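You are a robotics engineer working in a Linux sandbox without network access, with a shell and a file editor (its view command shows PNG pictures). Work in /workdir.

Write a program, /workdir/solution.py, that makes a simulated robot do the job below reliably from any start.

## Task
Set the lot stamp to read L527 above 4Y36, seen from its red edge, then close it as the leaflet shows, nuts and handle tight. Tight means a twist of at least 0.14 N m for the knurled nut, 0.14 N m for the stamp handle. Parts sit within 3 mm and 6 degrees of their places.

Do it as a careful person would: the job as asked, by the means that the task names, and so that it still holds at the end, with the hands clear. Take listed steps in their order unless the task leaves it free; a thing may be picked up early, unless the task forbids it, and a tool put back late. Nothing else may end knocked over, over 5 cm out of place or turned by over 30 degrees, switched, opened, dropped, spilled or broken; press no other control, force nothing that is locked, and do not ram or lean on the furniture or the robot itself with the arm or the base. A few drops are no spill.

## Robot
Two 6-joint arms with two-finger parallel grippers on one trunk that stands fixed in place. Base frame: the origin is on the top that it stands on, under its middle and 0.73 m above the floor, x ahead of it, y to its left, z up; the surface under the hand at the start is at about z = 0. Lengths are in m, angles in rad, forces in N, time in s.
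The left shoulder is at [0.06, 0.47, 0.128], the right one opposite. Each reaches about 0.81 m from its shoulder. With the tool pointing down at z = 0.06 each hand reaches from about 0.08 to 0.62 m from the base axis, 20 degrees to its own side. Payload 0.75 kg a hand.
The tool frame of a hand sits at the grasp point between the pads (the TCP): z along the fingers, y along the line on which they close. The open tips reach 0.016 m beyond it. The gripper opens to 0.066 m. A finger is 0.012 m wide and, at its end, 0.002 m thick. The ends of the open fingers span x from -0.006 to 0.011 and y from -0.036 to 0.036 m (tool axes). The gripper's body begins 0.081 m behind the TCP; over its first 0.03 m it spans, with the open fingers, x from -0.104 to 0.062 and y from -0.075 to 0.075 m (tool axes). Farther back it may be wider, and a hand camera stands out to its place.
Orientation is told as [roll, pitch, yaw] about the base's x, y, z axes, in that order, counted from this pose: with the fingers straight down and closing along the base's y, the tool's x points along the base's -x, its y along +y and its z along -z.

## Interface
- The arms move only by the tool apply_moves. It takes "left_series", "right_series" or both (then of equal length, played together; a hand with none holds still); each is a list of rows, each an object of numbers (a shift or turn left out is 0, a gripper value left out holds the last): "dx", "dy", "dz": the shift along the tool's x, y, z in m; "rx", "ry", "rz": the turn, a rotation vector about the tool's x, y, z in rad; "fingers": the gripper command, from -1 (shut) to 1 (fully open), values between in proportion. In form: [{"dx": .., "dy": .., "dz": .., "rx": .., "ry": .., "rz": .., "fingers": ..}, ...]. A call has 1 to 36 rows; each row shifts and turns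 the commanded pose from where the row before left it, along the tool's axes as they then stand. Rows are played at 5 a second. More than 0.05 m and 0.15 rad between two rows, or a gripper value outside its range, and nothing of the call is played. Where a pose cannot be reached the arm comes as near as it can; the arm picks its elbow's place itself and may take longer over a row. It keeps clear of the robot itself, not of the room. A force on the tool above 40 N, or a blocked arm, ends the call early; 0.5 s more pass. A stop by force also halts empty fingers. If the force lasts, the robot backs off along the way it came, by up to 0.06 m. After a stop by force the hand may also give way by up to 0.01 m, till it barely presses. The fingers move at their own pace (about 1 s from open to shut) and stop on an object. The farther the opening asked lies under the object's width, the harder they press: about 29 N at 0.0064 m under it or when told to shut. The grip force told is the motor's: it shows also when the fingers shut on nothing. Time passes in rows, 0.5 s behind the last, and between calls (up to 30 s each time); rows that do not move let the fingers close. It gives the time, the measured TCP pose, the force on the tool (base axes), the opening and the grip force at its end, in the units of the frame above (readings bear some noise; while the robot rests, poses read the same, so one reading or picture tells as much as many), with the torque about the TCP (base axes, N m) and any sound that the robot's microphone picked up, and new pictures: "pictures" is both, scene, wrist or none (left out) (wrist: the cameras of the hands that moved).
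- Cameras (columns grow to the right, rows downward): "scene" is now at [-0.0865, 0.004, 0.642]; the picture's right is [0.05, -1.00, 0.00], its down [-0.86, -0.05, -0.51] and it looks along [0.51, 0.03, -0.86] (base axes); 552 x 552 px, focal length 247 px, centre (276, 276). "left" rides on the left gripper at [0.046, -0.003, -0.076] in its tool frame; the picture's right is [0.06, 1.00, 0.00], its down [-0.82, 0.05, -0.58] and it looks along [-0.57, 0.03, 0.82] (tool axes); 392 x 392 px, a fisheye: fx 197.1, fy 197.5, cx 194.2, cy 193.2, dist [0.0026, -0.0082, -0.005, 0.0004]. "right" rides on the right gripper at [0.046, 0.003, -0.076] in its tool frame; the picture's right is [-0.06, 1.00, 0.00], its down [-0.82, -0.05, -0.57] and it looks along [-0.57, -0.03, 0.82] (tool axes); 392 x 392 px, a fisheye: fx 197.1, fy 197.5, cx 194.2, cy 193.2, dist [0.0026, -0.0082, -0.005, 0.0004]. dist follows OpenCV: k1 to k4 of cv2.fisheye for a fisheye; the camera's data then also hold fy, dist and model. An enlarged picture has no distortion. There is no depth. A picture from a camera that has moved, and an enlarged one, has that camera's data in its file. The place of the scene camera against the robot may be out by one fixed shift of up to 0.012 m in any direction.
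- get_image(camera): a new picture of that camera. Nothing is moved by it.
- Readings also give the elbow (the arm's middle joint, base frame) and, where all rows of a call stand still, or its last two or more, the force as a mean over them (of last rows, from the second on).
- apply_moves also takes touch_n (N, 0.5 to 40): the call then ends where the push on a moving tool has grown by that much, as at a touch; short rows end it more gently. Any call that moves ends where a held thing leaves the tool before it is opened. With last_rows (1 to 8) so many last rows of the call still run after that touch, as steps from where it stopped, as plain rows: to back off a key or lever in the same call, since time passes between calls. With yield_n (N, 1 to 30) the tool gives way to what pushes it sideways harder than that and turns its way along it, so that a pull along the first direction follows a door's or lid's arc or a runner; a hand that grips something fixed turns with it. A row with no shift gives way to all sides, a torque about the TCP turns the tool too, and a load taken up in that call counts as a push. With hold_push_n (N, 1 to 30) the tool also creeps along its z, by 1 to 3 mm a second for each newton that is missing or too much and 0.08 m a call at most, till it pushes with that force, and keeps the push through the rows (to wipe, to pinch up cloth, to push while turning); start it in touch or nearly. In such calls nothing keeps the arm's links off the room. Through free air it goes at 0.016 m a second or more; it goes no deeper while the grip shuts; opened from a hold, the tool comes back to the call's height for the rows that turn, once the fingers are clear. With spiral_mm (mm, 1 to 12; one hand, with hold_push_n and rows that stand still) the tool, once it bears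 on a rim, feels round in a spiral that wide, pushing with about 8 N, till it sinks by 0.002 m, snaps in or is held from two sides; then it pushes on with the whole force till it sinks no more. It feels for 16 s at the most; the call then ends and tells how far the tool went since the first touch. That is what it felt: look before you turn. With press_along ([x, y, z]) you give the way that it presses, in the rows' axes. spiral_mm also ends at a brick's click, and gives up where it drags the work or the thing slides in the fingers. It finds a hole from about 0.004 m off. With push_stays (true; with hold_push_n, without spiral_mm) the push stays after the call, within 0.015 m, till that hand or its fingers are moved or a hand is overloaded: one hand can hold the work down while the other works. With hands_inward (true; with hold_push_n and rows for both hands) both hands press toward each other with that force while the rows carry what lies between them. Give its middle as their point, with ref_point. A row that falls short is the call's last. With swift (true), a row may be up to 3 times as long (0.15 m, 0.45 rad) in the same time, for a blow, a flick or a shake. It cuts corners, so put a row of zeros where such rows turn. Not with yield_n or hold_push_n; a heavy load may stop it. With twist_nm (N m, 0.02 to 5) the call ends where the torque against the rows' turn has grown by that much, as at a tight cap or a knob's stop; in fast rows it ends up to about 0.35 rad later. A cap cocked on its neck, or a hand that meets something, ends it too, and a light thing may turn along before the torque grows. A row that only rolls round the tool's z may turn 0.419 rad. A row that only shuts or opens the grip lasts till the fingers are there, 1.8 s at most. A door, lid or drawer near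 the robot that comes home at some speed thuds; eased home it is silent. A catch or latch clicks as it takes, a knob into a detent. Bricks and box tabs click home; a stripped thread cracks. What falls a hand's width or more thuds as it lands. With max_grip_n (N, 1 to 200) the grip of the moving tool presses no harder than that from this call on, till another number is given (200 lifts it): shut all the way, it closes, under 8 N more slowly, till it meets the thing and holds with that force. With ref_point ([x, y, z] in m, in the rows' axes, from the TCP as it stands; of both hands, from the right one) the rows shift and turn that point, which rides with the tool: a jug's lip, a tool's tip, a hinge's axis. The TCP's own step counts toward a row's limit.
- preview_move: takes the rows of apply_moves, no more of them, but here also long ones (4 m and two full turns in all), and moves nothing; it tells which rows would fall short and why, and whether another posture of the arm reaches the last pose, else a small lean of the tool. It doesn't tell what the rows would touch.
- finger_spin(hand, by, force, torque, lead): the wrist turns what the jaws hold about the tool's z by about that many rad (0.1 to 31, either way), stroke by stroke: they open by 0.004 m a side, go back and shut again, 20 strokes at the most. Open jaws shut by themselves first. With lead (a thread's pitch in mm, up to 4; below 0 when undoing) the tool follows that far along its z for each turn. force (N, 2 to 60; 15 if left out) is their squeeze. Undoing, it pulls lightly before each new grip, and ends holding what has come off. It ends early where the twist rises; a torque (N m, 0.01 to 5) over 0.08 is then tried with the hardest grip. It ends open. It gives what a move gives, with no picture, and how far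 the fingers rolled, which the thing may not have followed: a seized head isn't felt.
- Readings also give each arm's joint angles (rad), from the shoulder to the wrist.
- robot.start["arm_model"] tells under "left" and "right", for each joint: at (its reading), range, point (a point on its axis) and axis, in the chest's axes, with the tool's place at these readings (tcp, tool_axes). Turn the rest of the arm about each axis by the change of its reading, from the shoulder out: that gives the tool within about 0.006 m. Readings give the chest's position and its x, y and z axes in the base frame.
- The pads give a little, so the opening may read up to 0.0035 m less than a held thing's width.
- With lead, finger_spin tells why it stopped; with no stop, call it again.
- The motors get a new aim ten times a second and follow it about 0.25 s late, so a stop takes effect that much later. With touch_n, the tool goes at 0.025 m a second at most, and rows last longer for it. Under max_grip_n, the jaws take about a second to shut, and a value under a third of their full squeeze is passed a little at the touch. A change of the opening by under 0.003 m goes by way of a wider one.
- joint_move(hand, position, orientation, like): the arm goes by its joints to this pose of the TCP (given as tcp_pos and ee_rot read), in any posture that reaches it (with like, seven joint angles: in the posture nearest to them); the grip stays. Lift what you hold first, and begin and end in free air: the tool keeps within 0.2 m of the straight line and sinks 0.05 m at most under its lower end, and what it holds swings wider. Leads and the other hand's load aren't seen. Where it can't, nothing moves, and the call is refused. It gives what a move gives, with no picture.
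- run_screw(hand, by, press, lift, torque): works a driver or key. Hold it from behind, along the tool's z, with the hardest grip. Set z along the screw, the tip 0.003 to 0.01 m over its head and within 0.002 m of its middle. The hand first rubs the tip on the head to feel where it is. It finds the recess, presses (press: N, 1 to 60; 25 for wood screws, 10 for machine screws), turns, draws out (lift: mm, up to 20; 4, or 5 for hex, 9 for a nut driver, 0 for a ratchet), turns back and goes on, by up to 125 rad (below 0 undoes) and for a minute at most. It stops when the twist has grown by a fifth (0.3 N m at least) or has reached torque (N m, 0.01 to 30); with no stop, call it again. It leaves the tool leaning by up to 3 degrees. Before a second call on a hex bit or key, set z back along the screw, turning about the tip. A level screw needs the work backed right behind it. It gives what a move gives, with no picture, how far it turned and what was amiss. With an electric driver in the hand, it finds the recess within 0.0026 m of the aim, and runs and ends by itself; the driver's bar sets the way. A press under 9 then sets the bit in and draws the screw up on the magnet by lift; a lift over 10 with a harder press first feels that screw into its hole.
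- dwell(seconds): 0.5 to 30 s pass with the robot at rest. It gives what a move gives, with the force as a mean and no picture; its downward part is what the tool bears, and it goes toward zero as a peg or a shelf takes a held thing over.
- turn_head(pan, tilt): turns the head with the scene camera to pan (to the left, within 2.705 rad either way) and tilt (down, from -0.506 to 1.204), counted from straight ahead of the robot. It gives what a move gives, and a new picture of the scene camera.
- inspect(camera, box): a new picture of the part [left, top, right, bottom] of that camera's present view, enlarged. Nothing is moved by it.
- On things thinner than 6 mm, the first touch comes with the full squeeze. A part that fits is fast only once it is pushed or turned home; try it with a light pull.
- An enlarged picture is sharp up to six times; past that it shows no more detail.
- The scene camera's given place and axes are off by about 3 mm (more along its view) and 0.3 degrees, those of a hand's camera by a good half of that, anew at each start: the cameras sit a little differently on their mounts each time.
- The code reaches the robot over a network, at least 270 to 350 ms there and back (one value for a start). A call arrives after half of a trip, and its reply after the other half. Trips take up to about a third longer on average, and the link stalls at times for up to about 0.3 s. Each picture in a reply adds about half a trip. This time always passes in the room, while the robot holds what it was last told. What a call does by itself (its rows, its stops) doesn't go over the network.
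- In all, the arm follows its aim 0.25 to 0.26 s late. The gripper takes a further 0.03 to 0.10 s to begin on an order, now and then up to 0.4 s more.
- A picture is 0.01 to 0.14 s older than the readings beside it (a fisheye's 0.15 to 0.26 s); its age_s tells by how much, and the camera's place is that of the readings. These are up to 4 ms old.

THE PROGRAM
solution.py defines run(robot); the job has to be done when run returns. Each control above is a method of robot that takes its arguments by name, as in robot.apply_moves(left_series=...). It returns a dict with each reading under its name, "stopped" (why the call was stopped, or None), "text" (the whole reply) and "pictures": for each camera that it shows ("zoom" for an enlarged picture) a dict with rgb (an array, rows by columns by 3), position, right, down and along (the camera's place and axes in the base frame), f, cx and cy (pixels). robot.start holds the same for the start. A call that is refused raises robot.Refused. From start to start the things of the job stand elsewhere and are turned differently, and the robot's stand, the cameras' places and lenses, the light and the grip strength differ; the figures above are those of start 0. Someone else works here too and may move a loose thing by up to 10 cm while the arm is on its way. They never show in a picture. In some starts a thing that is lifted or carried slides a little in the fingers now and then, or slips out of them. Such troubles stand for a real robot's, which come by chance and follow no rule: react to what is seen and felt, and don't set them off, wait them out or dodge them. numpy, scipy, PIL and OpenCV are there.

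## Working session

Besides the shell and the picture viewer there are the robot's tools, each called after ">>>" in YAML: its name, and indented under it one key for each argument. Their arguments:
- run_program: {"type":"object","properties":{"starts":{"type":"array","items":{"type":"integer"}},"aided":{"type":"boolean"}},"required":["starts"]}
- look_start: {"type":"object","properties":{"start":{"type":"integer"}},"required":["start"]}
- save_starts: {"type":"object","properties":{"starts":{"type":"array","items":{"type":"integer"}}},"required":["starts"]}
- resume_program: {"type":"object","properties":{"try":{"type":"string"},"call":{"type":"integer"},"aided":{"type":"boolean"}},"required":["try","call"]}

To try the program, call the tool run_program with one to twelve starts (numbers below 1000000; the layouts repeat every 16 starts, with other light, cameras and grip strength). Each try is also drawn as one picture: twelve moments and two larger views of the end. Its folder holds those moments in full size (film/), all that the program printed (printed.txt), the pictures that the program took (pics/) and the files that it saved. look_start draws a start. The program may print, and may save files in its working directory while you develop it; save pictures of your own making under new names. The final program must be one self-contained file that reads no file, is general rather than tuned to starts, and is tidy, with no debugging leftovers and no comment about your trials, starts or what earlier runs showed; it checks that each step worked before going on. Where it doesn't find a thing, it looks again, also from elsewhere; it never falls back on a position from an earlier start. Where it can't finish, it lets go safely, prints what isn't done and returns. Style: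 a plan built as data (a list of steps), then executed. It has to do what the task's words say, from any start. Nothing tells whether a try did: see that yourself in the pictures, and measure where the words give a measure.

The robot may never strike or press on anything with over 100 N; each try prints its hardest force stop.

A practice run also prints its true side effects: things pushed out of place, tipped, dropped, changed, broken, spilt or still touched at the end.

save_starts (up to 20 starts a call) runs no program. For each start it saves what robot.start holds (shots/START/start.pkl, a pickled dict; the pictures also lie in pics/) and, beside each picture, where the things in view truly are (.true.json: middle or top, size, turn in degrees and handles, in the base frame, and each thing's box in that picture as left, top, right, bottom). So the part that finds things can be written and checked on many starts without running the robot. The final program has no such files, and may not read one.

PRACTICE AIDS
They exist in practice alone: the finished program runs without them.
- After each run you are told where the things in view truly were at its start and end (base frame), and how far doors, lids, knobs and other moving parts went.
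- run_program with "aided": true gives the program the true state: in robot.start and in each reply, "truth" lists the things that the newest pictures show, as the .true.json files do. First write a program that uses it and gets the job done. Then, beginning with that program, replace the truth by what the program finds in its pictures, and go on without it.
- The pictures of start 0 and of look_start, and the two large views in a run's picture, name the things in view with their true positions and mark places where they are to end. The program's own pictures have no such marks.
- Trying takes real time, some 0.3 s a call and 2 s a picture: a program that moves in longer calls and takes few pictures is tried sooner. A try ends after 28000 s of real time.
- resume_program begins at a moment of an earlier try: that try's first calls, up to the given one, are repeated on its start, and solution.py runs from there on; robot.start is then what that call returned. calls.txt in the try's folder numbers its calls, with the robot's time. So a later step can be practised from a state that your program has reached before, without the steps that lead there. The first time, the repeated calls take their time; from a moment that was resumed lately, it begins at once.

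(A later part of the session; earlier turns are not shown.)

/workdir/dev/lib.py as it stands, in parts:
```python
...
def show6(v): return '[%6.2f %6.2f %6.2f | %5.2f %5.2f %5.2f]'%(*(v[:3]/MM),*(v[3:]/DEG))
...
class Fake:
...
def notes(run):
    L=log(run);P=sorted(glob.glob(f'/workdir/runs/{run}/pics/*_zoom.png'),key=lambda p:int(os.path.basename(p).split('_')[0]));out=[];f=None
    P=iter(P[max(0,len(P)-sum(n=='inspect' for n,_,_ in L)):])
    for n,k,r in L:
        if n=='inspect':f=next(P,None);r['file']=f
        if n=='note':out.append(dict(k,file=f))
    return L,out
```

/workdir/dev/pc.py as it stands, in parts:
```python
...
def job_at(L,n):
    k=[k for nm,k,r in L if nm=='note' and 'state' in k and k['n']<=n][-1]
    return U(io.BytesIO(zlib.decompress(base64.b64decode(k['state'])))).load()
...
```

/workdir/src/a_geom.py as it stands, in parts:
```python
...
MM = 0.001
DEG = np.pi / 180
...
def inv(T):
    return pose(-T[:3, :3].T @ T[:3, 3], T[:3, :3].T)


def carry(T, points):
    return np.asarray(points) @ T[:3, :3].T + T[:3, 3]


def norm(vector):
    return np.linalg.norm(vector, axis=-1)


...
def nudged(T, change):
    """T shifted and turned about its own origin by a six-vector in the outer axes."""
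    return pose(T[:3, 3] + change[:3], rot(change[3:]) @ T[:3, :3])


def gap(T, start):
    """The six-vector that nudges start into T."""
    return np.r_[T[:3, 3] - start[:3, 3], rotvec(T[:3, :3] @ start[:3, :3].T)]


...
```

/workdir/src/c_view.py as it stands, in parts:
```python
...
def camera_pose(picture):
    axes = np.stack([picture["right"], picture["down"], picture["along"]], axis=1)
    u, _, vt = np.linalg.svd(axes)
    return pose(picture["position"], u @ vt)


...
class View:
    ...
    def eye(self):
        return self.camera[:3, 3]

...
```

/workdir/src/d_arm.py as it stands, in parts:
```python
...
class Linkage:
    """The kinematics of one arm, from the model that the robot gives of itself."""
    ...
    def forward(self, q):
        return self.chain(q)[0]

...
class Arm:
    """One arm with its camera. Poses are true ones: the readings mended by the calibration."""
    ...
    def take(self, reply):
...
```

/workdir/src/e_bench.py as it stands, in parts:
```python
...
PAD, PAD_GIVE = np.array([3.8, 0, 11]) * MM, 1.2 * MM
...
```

View /tmp/a.png

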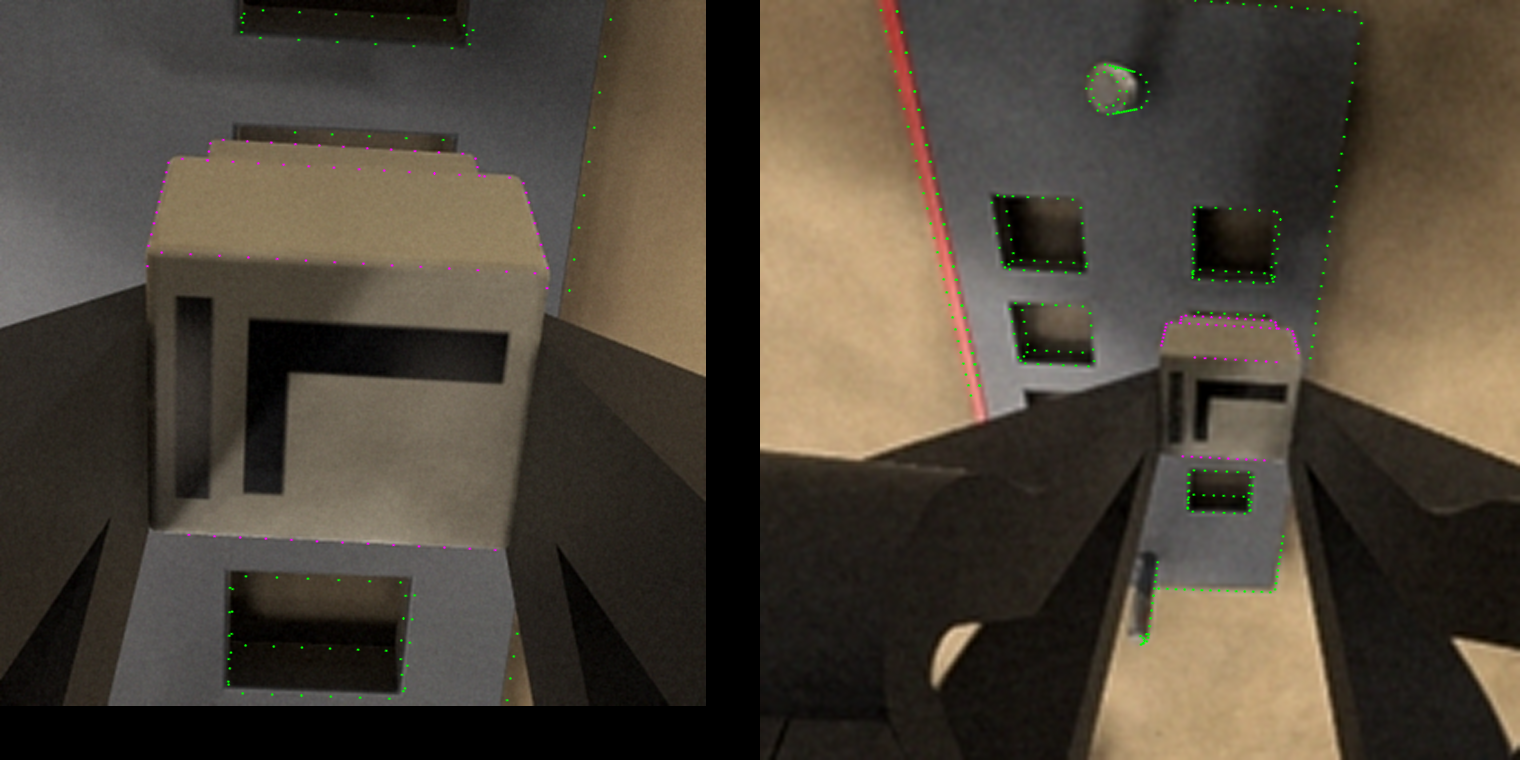

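```bash
cd /workdir/dev && cat > t41.py <<'EOF'
from pc import *
for run in sorted(os.listdir('../runs')):
    if not run.startswith(('018','016')):continue
    L=log(run);J=job_at(L,200)
    for h in J.hands:print(run[-2:],h.name[0],h.offsets/DEG,show6(gap(h.seen_mount,h.read_mount))[:21],show6(gap(h.mount,h.seen_mount)),h.mount_doubt/MM)
L,N=notes('018_start76');J=job_at(L,70);h=J.hands[0]
k5,k6=[[k for k in N if k['n']==n and 'cam' in k][-1] for n in (75,76)]
F=inv(k6['pose']);tool=k5['cam']@inv(h.mount)
print('cam',carry(F,k5['cam'][:3,3])/MM,'foot',carry(F,k5['pose'][:3,3])/MM,'pad',carry(F@tool,PAD)/MM,'toolz',(F@tool)[:3,2]/DEG,'typez',(F@k5['pose'])[:3,2]/DEG)
print(h.mount[:3,3]/MM,h.read_mount[:3,3]/MM)
EOF
python3 t41.py
```

```text
48 l [ 0.09 -0.22  0.11  0.86 -1.49  1.94] [  1.21  -1.27   1.08 [ -0.85   0.19  -2.12 | -0.11 -0.06 -0.00] 0.3
48 r [-1.63 -0.58 -0.17  4.57  0.82  2.51] [  1.05  -1.33  -1.30 [ -0.07   0.05  -0.15 |  0.04 -0.07  0.01] 0.3
50 l [-0.33 -0.3  -0.1   1.3  -1.32  4.  ] [ -0.17   3.44   2.76 [ -0.51  -0.53  -1.12 |  0.16  0.08 -0.01] 0.3
50 r [-0.86 -0.34  0.4   1.78 -0.55 -1.3 ] [  1.67  -0.70  -1.80 [ -0.41   0.27  -0.14 | -0.07 -0.11 -0.00] 0.3
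51 l [ 0.08  0.1   0.36  0.58 -0.89 -1.17] [ -0.30  -0.25   2.09 [  0.06   0.44  -0.41 | -0.04 -0.04  0.00] 0.3
51 r [-0.06  0.34 -0.43  2.67 -2.69  0.75] [ -1.66   0.64   5.45 [ -0.27  -0.37  -0.65 | -0.03  0.04  0.00] 0.3
53 l [ 0.37 -0.16  0.35  0.66 -0.87 -0.51] [  0.91  -0.76   3.73 [ -0.68   0.27  -0.31 | -0.02 -0.33  0.00] 0.3
53 r [-0.64 -0.57 -0.1   1.76  1.44 -1.24] [  1.58   1.26   2.73 [ -0.17  -0.08  -0.35 | -0.06  0.02 -0.00] 0.3
56 l [-0.33 -0.36  0.3   0.82  0.97 -1.44] [ -0.71   0.72   0.92 [ -0.18  -0.26  -0.32 |  0.21 -0.04  0.00] 0.3
56 r [-0.5   0.11  0.42 -0.73  0.91 -3.06] [  0.70   1.31   4.34 [ -0.29   0.02  -0.03 | -0.00 -0.26 -0.01] 0.3
59 l [-0.46  0.61 -0.08  0.63  0.02 -7.49] [  2.33  -2.75   0.10 [ -0.56   0.33  -0.75 |  0.01  0.26  0.02] 0.3
59 r [-1.27  0.06 -0.49  4.37  0.3  -0.68] [  0.13   0.07   0.45 [ -0.29  -0.09   0.21 | -0.02 -0.09 -0.00] 0.3
64 l [ 0.17  0.11  0.09  0.86 -1.62  1.87] [ -2.16   0.20   3.61 [ -0.08  -0.00  -0.87 | -0.06 -0.01 -0.00] 0.3
64 r [-1.24 -0.31 -0.11  4.67  0.73  2.93] [  0.72  -0.28   1.86 [ -0.33  -0.12   0.52 | -0.03 -0.12  0.01] 0.3
67 l [-0.25 -0.58  0.49  0.49 -1.01 -1.75] [ -0.40   0.06   2.95 [  0.18  -0.00  -0.75 |  0.12  0.15  0.00] 0.3
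67 r [-0.53  0.01 -0.26  2.5  -2.68  0.14] [  2.71  -0.70   3.80 [ -0.99   0.06  -0.72 | -0.02  0.09  0.00] 0.3
69 l [-0.05 -0.08  0.21  0.64 -0.86 -1.04] [ -0.71  -1.81   1.63 [ -0.39   0.11  -0.74 |  0.00  0.25  0.00] 0.3
69 r [-0.78 -0.78  0.2   1.68  1.25 -1.28] [  1.26   0.71   2.07 [ -0.33   0.02  -0.84 | -0.07  0.07 -0.00] 0.3
70 l [-0.86 -0.06  0.33  0.03  2.13 -3.53] [  1.28   0.44   1.41 [ -0.32  -0.52  -0.35 | -0.05  0.02  0.01] 0.3
70 r [-0.27 -0.24 -0.01  0.76 -0.56  0.62] [  2.79  -0.31  -0.07 [ -0.79   0.24  -0.29 |  0.01  0.10  0.00] 0.3
75 l [-0.36  0.53  0.04  0.61 -0.04 -7.17] [  0.44  -0.17   2.17 [ -0.39  -0.78  -0.35 |  0.17 -0.02  0.02] 0.3
75 r [-1.26  0.1  -0.44  4.39  0.3  -0.77] [ -0.44  -0.87   2.43 [ -0.12   0.35   0.24 |  0.11 -0.18 -0.00] 0.3
76 l [ 1.02  0.48  0.25 -2.32 -0.44 -0.06] [ -0.76   0.73   1.91 [ -0.12  -0.60  -0.65 |  0.13  0.07 -0.00] 0.3
76 r [ 1.64  0.56 -0.42 -1.91 -1.69 -4.17] [  1.14   1.61   2.01 [ -0.80  -0.06  -0.64 | -0.00  0.02 -0.01] 0.3
cam [-62.47  16.56 149.46] foot [-20.73  20.36  39.47] pad [-18.33  20.94  63.44] toolz [  0.93   0.67 -57.28] typez [ 0.42 -0.48 57.29]
[ 46.52  -3.7  -75.76] [ 47.39  -3.83 -77.02]
```

```bash
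cd /workdir/dev && cat > t42.py <<'EOF'
from pc import *
for run in sorted(os.listdir('../runs')):
    if not run.startswith(('018','016')):continue
    L=log(run);A={n:Arm(Fake(L),n) for n in('left','right')};D={n:[] for n in A};keys=None
    for nm,k,r in L:
        if nm=='apply_moves':
            n='left' if 'left_series' in k else 'right';A[n].take(r)
        if nm=='inspect' and k['camera'] in A:
            a=A[k['camera']];T=camera_pose(r['pictures']['zoom'])@inv(a.read_mount);D[a.name].append(gap(inv(a.reading)@T,np.eye(4)));keys=list(r)
    for n in A:print(run[-2:],n[0],len(D[n]),show6(np.median(D[n],0)),show6(np.std(D[n],0)))
print(keys, {k:v for k,v in L[0][2]['pictures']['left'].items() if k in('position','age_s')},L[0][2]['left_tcp_pos'])
EOF
python3 t42.py
```

```text
48 l 67 [  1.16   0.10   0.26 |  0.07  0.10  0.04] [  0.46   0.91   0.26 |  0.06  0.06  0.04]
48 r 46 [ -0.48   0.57  -0.11 | -0.02 -0.10  0.04] [  0.44   0.34   0.28 |  0.06  0.05  0.04]
50 l 82 [ -0.99   0.81   0.10 |  0.02  0.03 -0.05] [  0.80   0.45   0.31 |  0.06  0.04  0.03]
50 r 68 [ -0.15  -0.23   0.02 |  0.10 -0.04 -0.04] [  0.30   0.37   0.29 |  0.06  0.04  0.04]
51 l 104 [  0.12  -0.85  -0.27 | -0.01 -0.01  0.03] [  0.64   0.50   1.12 |  0.09  0.16  0.08]
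51 r 13 [  0.13   0.10  -0.22 |  0.01  0.03 -0.04] [  0.38   0.47   0.18 |  0.07  0.09  0.03]
53 l 41 [  0.89  -0.30   0.08 | -0.07 -0.01 -0.03] [  0.79   0.77   0.46 |  0.06  0.07  0.04]
53 r 18 [  0.24   0.40   0.03 | -0.07  0.04 -0.04] [  0.39   0.38   0.19 |  0.08  0.04  0.04]
56 l 22 [ -0.90  -0.07  -0.27 | -0.13 -0.03 -0.03] [  0.54   0.49   0.23 |  0.07  0.09  0.03]
56 r 9 [ -0.01  -0.33  -0.00 | -0.02  0.12 -0.09] [  0.31   0.35   0.21 |  0.10  0.08  0.03]
59 l 15 [  0.01  -0.47   0.05 | -0.01  0.03  0.01] [  0.53   0.65   0.18 |  0.04  0.04  0.03]
59 r 8 [  0.28   0.08  -0.08 |  0.07 -0.01 -0.02] [  0.34   0.45   0.11 |  0.04  0.04  0.04]
64 l 45 [ -0.17  -0.78   0.17 | -0.02 -0.01 -0.05] [  0.83   0.66   0.32 |  0.06  0.05  0.03]
64 r 130 [  0.09   0.21   0.01 | -0.06 -0.00  0.04] [  0.37   0.32   0.32 |  0.06  0.06  0.04]
67 l 157 [ -0.85  -0.10   0.12 |  0.05 -0.05  0.01] [  0.56   0.99   0.87 |  0.08  0.09  0.04]
67 r 28 [  0.40  -0.39   0.08 |  0.06 -0.08  0.03] [  0.33   0.33   0.14 |  0.06  0.08  0.04]
69 l 70 [  0.01  -0.72  -0.27 |  0.06 -0.08  0.04] [  1.03   0.53   0.31 |  0.07  0.09  0.04]
69 r 115 [  0.09  -0.11   0.09 | -0.05 -0.06 -0.03] [  0.41   0.25   0.94 |  0.07  0.15  0.04]
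70 l 44 [ -0.29   0.42   0.16 | -0.06  0.03 -0.01] [  0.53   0.43   0.21 |  0.05  0.04  0.03]
70 r 155 [ -0.19  -0.37  -0.02 |  0.03  0.02  0.00] [  0.38   0.22   0.30 |  0.04  0.05  0.04]
75 l 166 [ -1.12   0.32  -0.09 | -0.02 -0.05 -0.01] [  0.69   0.51   0.78 |  0.05  0.10  0.04]
75 r 8 [ -0.05  -0.36  -0.04 | -0.02  0.02 -0.02] [  0.20   0.24   0.14 |  0.03  0.04  0.03]
76 l 276 [ -1.71  -0.01  -0.16 | -0.06  0.06  0.05] [  0.77   0.78   1.11 |  0.06  0.17  0.05]
76 r 25 [ -0.10  -0.17   0.23 |  0.00  0.02 -0.09] [  0.38   0.37   0.27 |  0.06  0.08  0.04]
['stopped', 'text', '3.25 times; it has an f, cx and cy of its own', 'truth', 'n', 'pictures'] {'position': array([0.29, 0.1 , 0.34]), 'age_s': 0.178} [0.3395, 0.1027, 0.262]
```

```bash
cd /workdir/dev && cat > t43.py <<'EOF'
from pc import *
for run in ['018_start76','018_start75','018_start69','016_start50']:
    L=log(run);A={n:Arm(Fake(L),n) for n in('left','right')};D={n:[] for n in A}
    for nm,k,r in L:
        if nm in('apply_moves','joint_move'):
            for a in A.values():a.take(r)
        if nm=='inspect' and k['camera'] in A:
            a=A[k['camera']];D[a.name].append((a.reading,camera_pose(r['pictures']['zoom']),r['n']))
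    for n in A:
        a=A[n]
        def f(x):return np.array([gap(C,nudged(np.eye(4),x[:6])@R@nudged(np.eye(4),x[6:])@a.read_mount)*[1,1,1,.2,.2,.2] for R,C,_ in D[n]]).ravel()/MM
        s=least_squares(lambda x:np.r_[f(x),x*10],np.zeros(12),loss='soft_l1',f_scale=.2,x_scale=1e-3);e=f(s.x).reshape(-1,6)
        print(run[-2:],n[0],show6(s.x[:6]),show6(s.x[6:]),np.median(abs(e),0)*1.48)
EOF
python3 t43.py
```

```text
76 l [ -0.70  -1.25   1.11 | -0.07 -0.07  0.02] [ -0.91   1.08   1.04 | -0.03  0.13  0.07] [0.29 0.24 0.32 0.21 0.19 0.14]
76 r [  0.61  -0.02  -0.76 | -0.04 -0.07  0.04] [  0.30  -0.18  -0.26 | -0.06  0.03 -0.04] [0.24 0.12 0.22 0.16 0.12 0.18]
75 l [ -0.36  -1.09   1.21 | -0.05  0.02  0.01] [ -0.65   0.99   0.79 | -0.06 -0.04  0.01] [0.18 0.28 0.48 0.23 0.18 0.13]
75 r [  0.07   0.18  -0.13 | -0.01  0.02  0.02] [  0.06  -0.44  -0.29 | -0.01  0.03 -0.01] [0.24 0.18 0.14 0.13 0.04 0.15]
69 l [ -1.08   0.66   0.99 |  0.01  0.08  0.00] [ -0.84  -0.61   0.39 |  0.05 -0.12  0.05] [0.19 0.18 0.31 0.17 0.14 0.13]
69 r [ -0.01  -0.18  -0.17 |  0.01  0.08  0.00] [ -0.04   0.09  -0.36 |  0.02 -0.09 -0.03] [0.2  0.19 0.36 0.21 0.16 0.11]
50 l [ -0.21  -1.05   0.67 | -0.00 -0.03  0.01] [ -0.08   1.00   0.84 |  0.05  0.04 -0.05] [0.18 0.15 0.2  0.14 0.2  0.13]
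50 r [  0.20   0.25  -0.75 |  0.00 -0.06  0.02] [  0.07  -0.36  -0.34 |  0.07 -0.01 -0.01] [0.2  0.18 0.26 0.12 0.16 0.15]
```

```bash
cd /workdir/dev && cat >> t43.py <<'EOF'
        by={k['n']:k.get('by') for nm,k,r in L if nm=='note' and 'by' in k};import collections
        big=collections.Counter((by.get(c),tuple(v[:3].round())) for (R,C,c),v in zip(D[n],e) if norm(v[:3])>1.2);print('    ',[(b,tuple(map(int,v)),c) for (b,v),c in big.most_common(9)])
        q=[(r['n'],np.array(r[n+'_tcp_pos'])-a.links.forward(np.array(r[n+'_joint angles'])[Linkage.JOINTS])[:3,3]) for nm,k,r in L if nm=='apply_moves' and n+'_series' in k];print('    tcp-fk',np.mean([v for _,v in q],0)/MM,np.std([v for _,v in q],0)/MM)
EOF
python3 t43.py | grep "^  "
```

```text
     [('sits', (0, 0, 2), 7), ('examine_stamp', (0, 0, 2), 7), ('sits', (0, 0, 3), 5), ('recognise', (-1, -1, 0), 4), ('examine_stamp', (0, 0, 3), 4), ('sits', (0, 0, 1), 3), ('recognise', (0, -1, -1), 3), ('recognise', (0, -1, 0), 2), ('examine_stamp', (0, 0, 1), 2)]
    tcp-fk [-0.05  0.06 -0.17] [0.31 0.25 0.31]
     []
    tcp-fk [-0.13 -0.05 -0.15] [0.26 0.21 0.37]
     [('sits', (0, 0, 2), 8), ('examine_stamp', (0, 0, 1), 4), ('examine_stamp', (0, 0, 2), 3), ('sits', (0, 0, 1), 3), ('examine_held', (0, 0, -1), 1), ('sits', (1, 0, 1), 1), ('examine_stamp', (1, 0, 2), 1), ('sits', (1, 0, 2), 1)]
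    tcp-fk [ 0.06 -0.09 -0.04] [0.27 0.26 0.3 ]
     []
    tcp-fk [ 0.29 -0.15  0.04] [0.27 0.19 0.43]
     []
    tcp-fk [ 0.   -0.18 -0.04] [0.31 0.24 0.32]
     [('examine_stamp', (0, 0, 2), 3), ('sits', (0, 0, 2), 2), ('sits', (0, 0, 3), 2), ('sits', (0, 0, 1), 1), ('examine_stamp', (0, 0, 3), 1), ('sits', (0, 1, 3), 1), ('examine_stamp', (0, 1, 3), 1)]
    tcp-fk [ 0.01 -0.21  0.02] [0.31 0.25 0.32]
     []
    tcp-fk [ 0.11  0.01 -0.06] [0.33 0.28 0.39]
     []
    tcp-fk [ 0.12 -0.03 -0.04] [0.3  0.27 0.38]
```

```bash
cd /workdir; wc -l src/*; cat mk.sh; cat src/a_geom.py src/b_shapes.py src/c_view.py
```

```text
   83 src/a_geom.py
  146 src/b_shapes.py
  173 src/c_view.py
  311 src/d_arm.py
  164 src/e_bench.py
  100 src/e_signs.py
  186 src/f_survey.py
  416 src/g_hand.py
  101 src/h_route.py
  249 src/i_job.py
 1929 total
#!/bin/sh
cd /workdir; cat src/*.py "$@" > solution.py; python3 -m py_compile solution.py; date
import collections
import functools
import itertools

import cv2
import numpy as np
from scipy import ndimage
from scipy.optimize import least_squares
from scipy.spatial import cKDTree
from scipy.spatial.transform import Rotation

MM = 0.001
DEG = np.pi / 180
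X, Y, Z = np.eye(3)


# ---------------------------------------------------------------- poses

def pose(position=(0, 0, 0), axes=None):
    T = np.eye(4)
    T[:3, 3] = position
    if axes is not None:
        T[:3, :3] = axes
    return T


def rot(vector):
    return cv2.Rodrigues(np.asarray(vector, float))[0]


def rotvec(axes):
    return Rotation.from_matrix(axes[:3, :3]).as_rotvec()


def inv(T):
    return pose(-T[:3, :3].T @ T[:3, 3], T[:3, :3].T)


def carry(T, points):
    return np.asarray(points) @ T[:3, :3].T + T[:3, 3]


def norm(vector):
    return np.linalg.norm(vector, axis=-1)


def unit(vector):
    return vector / np.maximum(norm(vector), 1e-12)[..., None]


def wrap(angle):
    return (angle + np.pi) % (2 * np.pi) - np.pi


def nudged(T, change):
    """T shifted and turned about its own origin by a six-vector in the outer axes."""
    return pose(T[:3, 3] + change[:3], rot(change[3:]) @ T[:3, :3])


def gap(T, start):
    """The six-vector that nudges start into T."""
    return np.r_[T[:3, 3] - start[:3, 3], rotvec(T[:3, :3] @ start[:3, :3].T)]


def raised(T, height):
    return pose(height * Z) @ T


def yaw_of(T):
    return np.arctan2(T[1, 0], T[0, 0])


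def flat(position, yaw):
    return pose(position, rot(yaw * Z))


def angle_between(a, b):
    return np.arctan2(norm(np.cross(a, b)), a @ b)


def swing(a, b):
    """The shortest turn that takes direction a to direction b."""
    return rot(unit(np.cross(a, b)) * angle_between(a, b))


# ---------------------------------------------------------------- shapes of the parts

class Shape:
    """A rigid body of boxes, box-shaped cuts and turned profiles, given in millimetres."""

    RAY = np.r_[0.3, 0.7, 1.2, 2, 3, 4, np.arange(5.5, 30, 2), np.arange(31, 75, 4)] * MM

    def __init__(self, boxes=(), cuts=(), turned=(), bores=(), spacing=2.0):
        self.spacing = spacing * MM
        self.boxes = [np.array(b, float) * MM for b in boxes]
        self.cuts = [np.array(b, float) * MM for b in cuts]
        self.turned = [(np.array(at, float) * MM, np.array(rz, float) * MM) for at, rz in turned]
        edges = [edge for box in self.boxes + self.cuts for edge in self.box_edges(box)]
        edges += [self.ring(at, r, z) for at, profile in self.turned for r, z in profile]
        edges += [self.ring(np.array(at) * MM, r * MM, z * MM) for at, r, z in bores]
        self.points, self.tangents = (np.concatenate(part) for part in zip(*edges))
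        self.low, self.high = self.points.min(0), self.points.max(0)
        self.middle = (self.low + self.high) / 2
        self.corners = np.array(list(itertools.product(*zip(self.low, self.high))))

    def line(self, a, b):
        count = max(1, round(norm(b - a) / self.spacing))
        share = (np.arange(count)[:, None] + 0.5) / count
        return a + share * (b - a), np.tile(unit(b - a), (count, 1))

    def ring(self, at, radius, z):
        count = max(12, round(2 * np.pi * radius / self.spacing))
        angle = np.arange(count)[:, None] * 2 * np.pi / count
        return (np.r_[at, z] + radius * (np.cos(angle) * X + np.sin(angle) * Y),
                np.cos(angle) * Y - np.sin(angle) * X)

    def box_edges(self, box):
        corners = np.array(list(itertools.product(*box.T)))
        return [self.line(a, b) for a, b in itertools.combinations(corners, 2)
                if np.count_nonzero(a != b) == 1]

    def solid(self, points, margin=-0.02 * MM):
        x, y, z = np.moveaxis(points, -1, 0)

        def within(box, extra):
            (x0, y0, z0), (x1, y1, z1) = box[0] - extra, box[1] + extra
            return (x > x0) & (x < x1) & (y > y0) & (y < y1) & (z > z0) & (z < z1)

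        inside = np.zeros(x.shape, bool)
        for box in self.boxes:
            inside |= within(box, margin)
        for cut in self.cuts:
            inside &= ~within(cut, np.array([-margin, -margin, 1]))
        for at, profile in self.turned:
            radius = np.interp(z, profile[:, 1], profile[:, 0])
            inside |= ((np.hypot(x - at[0], y - at[1]) < radius + margin)
                       & (z > profile[0, 1] - margin) & (z < profile[-1, 1] + margin))
        return inside

    def hides(self, points, eye, margin=-0.02 * MM):
        rays = points[:, None] + self.RAY[:, None] * unit(eye - points)[:, None]
        near = np.all((rays > self.low - 3 * MM) & (rays < self.high + 3 * MM), axis=-1)
        near[near] = self.solid(rays[near], margin)
        return near.any(1)

    def outline(self, eye):
        """Points and tangents of the edges and rims that show from eye."""
        edges = [(self.points, self.tangents)]
        for at, profile in self.turned:
            toward = eye[:2] - at
            for (r0, z0), (r1, z1) in zip(profile, profile[1:]):
                cosine = (r0 + (r1 - r0) / (z1 - z0) * (eye[2] - z0)) / max(norm(toward), 1e-9)
                for side in (-1, 1) if abs(cosine) < 1 else ():
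                    angle = np.arctan2(toward[1], toward[0]) + side * np.arccos(cosine)
                    out = np.cos(angle) * X + np.sin(angle) * Y
                    edges.append(self.line(np.r_[at, z0] + r0 * out, np.r_[at, z1] + r1 * out))
        points, tangents = (np.concatenate(part) for part in zip(*edges))
        shown = ~self.hides(points, eye)
        return points[shown], tangents[shown]

    def distance(self, points):
        """How far points lie outside the body, with cuts and waists taken as filled."""
        excesses = [np.abs(points - box.mean(0)) - np.ptp(box, axis=0) / 2 for box in self.boxes]
        for at, profile in self.turned:
            bottom, top = profile[[0, -1], 1]
            excesses.append(np.c_[norm(points[:, :2] - at) - profile[:, 0].max(),
                                  np.abs(points[:, 2] - (top + bottom) / 2) - (top - bottom) / 2])
        return np.min([norm(np.maximum(e, 0)) + np.minimum(e.max(1), 0) for e in excesses], axis=0)


class Lines(Shape):
    """Edges that always show, given as chains of corners."""

    def __init__(self, chains, spacing):
        self.spacing = spacing * MM
        edges = [self.line(a, b) for chain in chains for a, b in zip(chain, chain[1:])]
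        self.points, self.tangents = (np.concatenate(part) for part in zip(*edges))
        self.middle = self.points.mean(0)

    def outline(self, eye):
        return self.points, self.tangents


class Fingers(Lines):
    """The two fingers at one opening, in the tool's axes: their silhouette and their cross-sections."""

    RIM = np.array([(15.1, 16.2, -15), (9.3, 1.7, 16), (9.3, 0, 16), (-0.8, 0, 16), (-11.4, 2.9, -15)]) * MM
    SECTIONS = np.array([(-81, -25, 25, 6, 33), (-56, -25, 34, 5, 33), (-42, -21, 22, 5, 29),
                         (16, -0.8, 9.3, 0, 1.7)]) * MM

    def __init__(self, opening):
        self.opening = opening
        super().__init__(self.pair(self.RIM), spacing=2)

    def pair(self, points):
        return [(points + self.opening / 2 * Y) * [1, side, 1] for side in (-1, 1)]

    def skin(self, heights):
        """Points round each finger at the given heights in millimetres."""
        points = []
        for z in np.array(heights) * MM:
            x0, x1, y0, y1 = (np.interp(z, self.SECTIONS[:, 0], side) for side in self.SECTIONS.T[1:])
            points += [(x, y, z) for x in np.linspace(x0, x1, 2 + int((x1 - x0) / 0.009)) for y in (y0, y1)]
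        return self.pair(np.array(points))


POCKETS = [(x, y) for y in (22, -22) for x in (-34.5, -11.5, 11.5, 34.5)]
STUDS = [(-62, 0), (62, 0)]
STUD = Shape(turned=[((0, 0), [(3, 0), (3, 12), (2.1, 13)])], spacing=0.8)
FRAME = Shape(boxes=[[(-76, -43, 4), (76, 43, 13)], [(-76, -45.9, 4), (76, -43, 13)]],
              cuts=[[(x - 7.65, y - 9.65, 4), (x + 7.65, y + 9.65, 13)] for x, y in POCKETS],
              turned=[(at, [(3, 13), (3, 46), (2.1, 47)]) for at in STUDS], spacing=3)
TYPE = Shape(boxes=[[(-9, -11, 13), (9, 11, 28)], [(-7, -9, 3), (7, 9, 13)]], spacing=1.6)
PLATE = Shape(boxes=[[(-76, -40, 1), (76, 40, 6)]], bores=[(at, 3.7, 6) for at in STUDS], spacing=3,
              turned=[((0, 0), [(13, 6), (13, 20)]), ((0, 0), [(4, 20), (4, 31), (3, 32)])])
NUT = Shape(turned=[((0, 0), [(10, 0), (11, 3), (11, 13)])], bores=[((0, 0), 3.3, z) for z in (0, 13)], spacing=1.6)
HANDLE = Shape(turned=[((0, 0), [(14, 0), (14, 15), (10.5, 25), (19, 34), (19, 49), (11, 58)])], spacing=2.5)
BOARD = Shape(boxes=[[(-145, -135, 0), (145, 135, 8)]], spacing=8)
RAILS = Shape(boxes=[[(x - 16.5, -115, 8), (x + 16.5, 115, 14)] for x in (-85, 0, 85)], spacing=8)
LEAFLET = Shape(boxes=[[(0, -210, 0), (110, 210, 297)]], spacing=50)
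LEAFLET_LEAN = pose(axes=rot(27 * DEG * Y))
LEAFLET_FOOT = Lines([carry(LEAFLET_LEAN, [(0, -0.21, 0.08), (0, -0.21, 0), (0, 0.21, 0), (0, 0.21, 0.08)])], spacing=8)
WALL = Shape(boxes=[[(0, -900, 0), (100, 900, 900)], [(-150, -900, 420), (0, 900, 900)]], spacing=500)
MAST = Shape(boxes=[[(-75, -30, 0), (30, 30, 600)]], turned=[((0, 0), [(56, 0), (56, 50)])], spacing=20)
ARM_BASE = Shape(turned=[((0, 0), [(110, 0), (110, 8)]), ((0, 0), [(68, 8), (68, 165)])], spacing=20)
ARM_FOOT = np.array([(103.5, 20, 6), (103.5, -39, 6), (103.5, -39, 0), (43.5, -99, 0), (-41.5, -99, 0),
                     (-75, -65.5, 0)]) * MM
PALM = Shape(boxes=[[(-22, -72, -108), (25, 72, -81)], [(-22, -24, -108), (62, 24, -78)], [(0, -72, -108), (1, 72, -81)],
                    [(-112, -24, -150), (-22, 24, -94)], [(-28, -38, -225), (35, 38, -108)]], spacing=14)


# ---------------------------------------------------------------- fitting shapes to pictures

def camera_pose(picture):
    axes = np.stack([picture["right"], picture["down"], picture["along"]], axis=1)
    u, _, vt = np.linalg.svd(axes)
    return pose(picture["position"], u @ vt)


def sample(image, pixels):
    """Bilinear values of an image at an array of (column, row) pairs."""
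    pixels = np.asarray(pixels, np.float32)
    table = pixels.reshape(-1, pixels.shape[-2], 2)
    values = np.concatenate([cv2.remap(image, table[i:i + 30000], None, cv2.INTER_LINEAR,
                                       borderMode=cv2.BORDER_REPLICATE)
                             for i in range(0, len(table), 30000)])
    return values.reshape(pixels.shape[:-1] + image.shape[2:])


class View:
    """An undistorted picture with its camera's pose, and the pixels that can be trusted."""

    def __init__(self, picture, camera, blur=0.8):
        self.camera = camera
        self.rgb = picture["rgb"].astype(np.float32)
        self.f = picture["f"]
        self.centre = np.array([picture["cx"], picture["cy"]]) - 0.5
        self.blur = blur
        self.smooth = cv2.GaussianBlur(self.rgb, (0, 0), blur)
        self.clear = np.zeros(self.rgb.shape[:2], np.uint8)
        self.clear[3:-3, 3:-3] = 1

    @property
    def eye(self):
        return self.camera[:3, 3]

    def project(self, points):
        local = carry(inv(self.camera), points)
        return self.centre + self.f * local[..., :2] / np.maximum(local[..., 2:], 1e-3)

    def ground(self, pixel, z):
        """The point at height z that shows at a pixel."""
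        ray = self.camera[:3, :3] @ np.r_[(pixel - self.centre) / self.f, 1]
        return self.eye + ray * (z - self.eye[2]) / min(ray[2], -1e-3)

    def scale(self, point):
        """Pixels to the metre at a point."""
        return self.f / max(carry(inv(self.camera), point)[2], 0.01)

    def shows(self, pixels):
        height, width = self.clear.shape
        index = np.clip(np.rint(pixels), 0, [width - 1, height - 1]).astype(int)
        return self.clear[index[..., 1], index[..., 0]] > 0

    def blank(self, points, margin):
        """Distrust the pixels within the hull of some points."""
        hull = cv2.convexHull(np.rint(self.project(points)).clip(-3e4, 3e4).astype(np.int32))
        cv2.fillConvexPoly(self.clear, hull, 0)
        cv2.polylines(self.clear, [hull], True, 0, int(2 * margin + 1))

    def colours(self, points):
        return sample(self.smooth, self.project(points))

    def outline(self, shape, T, others=()):
        """A shape's visible edge points in its own axes, with their pixels and edge normals."""
        points, tangents = shape.outline(carry(inv(T), self.eye))
        shown = self.shows(self.project(carry(T, points)))
        for other, where in others:
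            back = inv(where)
            shown[shown] = ~other.hides(carry(back @ T, points[shown]), carry(back, self.eye), 0.8 * MM)
        points, tangents = points[shown], tangents[shown]
        pixels = self.project(carry(T, points))
        along = unit(self.project(carry(T, points + 0.1 * MM * tangents)) - pixels)
        return points, pixels, along[:, ::-1] * [-1, 1]

    def edges_across(self, pixels, normals, reach):
        """Offsets and strengths of the picture's edges along each normal."""
        steps = np.arange(-np.ceil(reach) - 2, np.ceil(reach) + 3)
        line = pixels[:, None] + steps[:, None] * normals[:, None]
        aside = 1.5 * self.blur * normals[:, None, ::-1] * [-1, 1]
        profile = sum(sample(self.smooth, line + k * aside) for k in (-1, 0, 1)) / 3
        slope = norm(profile[:, 2:] - profile[:, :-2])
        before, here, after = slope[:, :-2], slope[:, 1:-1], slope[:, 2:]
        peak = (here > before) & (here >= after) & self.shows(line[:, 2:-2])
        offsets = steps[2:-2] + peak * 0.5 * (after - before) / np.maximum(2 * here - before - after, 1e-6)
        contrast = here * self.blur / (profile[:, 2:-2].mean(-1) + 30)
        return offsets, peak * np.clip((contrast - FAINT_EDGE) / CLEAR_EDGE, 0, 1)


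FAINT_EDGE, CLEAR_EDGE = 0.03, 0.10


class Fit:
    """A shape's pose as fitted, what the picture alone tells of it, and how well it matched."""

    def __init__(self, T, information=None, match=0.0, count=0):
        self.pose, self.information, self.match, self.count = T, information, match, count


def uncrowded(pixels, normals, distance):
    """False for edge points with a second, parallel edge too near to be told apart."""
    pairs = cKDTree(pixels).query_pairs(3 * distance, output_type="ndarray")
    a, b = pairs.T
    across = np.abs(np.sum((pixels[b] - pixels[a]) * normals[a], axis=1))
    parallel = np.abs(np.sum(normals[a] * normals[b], axis=1)) > 0.995
    alone = np.ones(len(pixels), bool)
    alone[pairs[parallel & (across > 0.25 * distance) & (across < distance)].ravel()] = False
    return alone


def refine(view, shape, start, spread, others=(), reach=4.0, prior=None):
    """Pull a shape onto the picture's edges; spread says how far it may be from the prior pose."""
    T, prior = start, start if prior is None else prior
    stiffness = np.diag(np.asarray(spread, float) ** -2.0) if np.ndim(spread) == 1 else np.linalg.inv(spread)
    fine = 0.7 * view.blur
    for width in np.geomspace(max(reach / 2, fine), fine, 4).tolist() + [fine]:
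        points, pixels, normals = view.outline(shape, T, others)
        if len(points) < 12:
            return Fit(T)
        offsets, strength = view.edges_across(pixels, normals, 2.5 * width)
        trust = np.where(uncrowded(pixels, normals, 3.5 * view.blur), 1, 0.15)
        rows = np.arange(len(points))
        for _ in range(4):
            world = carry(T, points)
            now = view.project(world)
            misses = offsets - np.sum((now - pixels) * normals, axis=1)[:, None]
            weights = strength / (1 + (misses / (1.5 * width)) ** 2) ** 2
            best = weights.argmax(1)
            miss, weight = misses[rows, best], weights[rows, best]
            pull = np.stack([np.sum((view.project(world + 1e-5 * axis) - now) * normals, axis=1)
                             for axis in (X, Y, Z)], axis=1) / 1e-5
            jacobian = np.hstack([pull, np.cross(world - T[:3, 3], pull)])
            weighted = jacobian.T * (trust * weight / (2 * width) ** 2)
            information = weighted @ jacobian
            T = nudged(T, np.linalg.solve(information + stiffness, weighted @ miss - stiffness @ gap(T, prior)))
    return Fit(T, information, np.average(weight, weights=trust), len(points))


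def sweep(view, shape, poses, reach, others=(), keep=1):
    """The best matches of a shape's outline, each pose being slid up to reach across the picture."""
    middle = carry(poses[0], shape.middle)
    scale = view.scale(middle)
    shrink = min(1.0, 1 / (scale * 0.45 * shape.spacing))
    slide = int(np.ceil(reach * scale * shrink))
    outlines = [view.outline(shape, T, others)[1:] for T in poses]
    if min(len(pixels) for pixels, _ in outlines) < 12:
        return []
    everything = np.concatenate([pixels for pixels, _ in outlines])
    corner = everything.min(0) - (slide + 2) / shrink
    width, height = (np.ptp(everything, axis=0) * shrink + 2 * slide + 6).astype(int)
    grid = corner + np.stack(np.meshgrid(np.arange(width), np.arange(height)), axis=-1) / shrink
    patch = sum(sample(view.smooth, grid + np.array(o) / shrink) for o in itertools.product((-0.3, 0.3), repeat=2))
    patch = np.log(patch / 4 + 30)
    slopes = np.stack([cv2.Sobel(patch, -1, 1, 0), cv2.Sobel(patch, -1, 0, 1)], axis=-1) / 4
    power = np.sqrt(np.sum(slopes ** 2, axis=(-1, -2))) + 1e-6
    shown = view.shows(grid)
    maps = []
    for angle in np.arange(12) * np.pi / 12:
        agree = (norm(slopes @ np.float32([np.cos(angle), np.sin(angle)])) / power) ** 8
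        support = np.where(shown, agree * power ** 2 / (power ** 2 + 0.15 ** 2), np.float32(0.2))
        maps.append(cv2.GaussianBlur(support, (0, 0), 0.6))
    windows = np.lib.stride_tricks.sliding_window_view(np.stack(maps), (2 * slide + 1,) * 2, axis=(1, 2))
    found = []
    for T, (pixels, normals) in zip(poses, outlines):
        column, row = (np.rint((pixels - corner) * shrink).astype(int) - slide).T
        way = np.rint(np.arctan2(normals[:, 1], normals[:, 0]) * 12 / np.pi).astype(int) % 12
        score = windows[way, row, column].mean(0)
        middle = carry(T, shape.middle)
        for v, u in np.argwhere((score == ndimage.maximum_filter(score, 7)) & (score > 0.85 * score.max())):
            there = view.ground(view.project(middle) + (np.array([u, v]) - slide) / shrink, middle[2])
            found.append((score[v, u], pose(there - middle) @ T))
    return sorted(found, key=lambda entry: -entry[0])[:keep]
```

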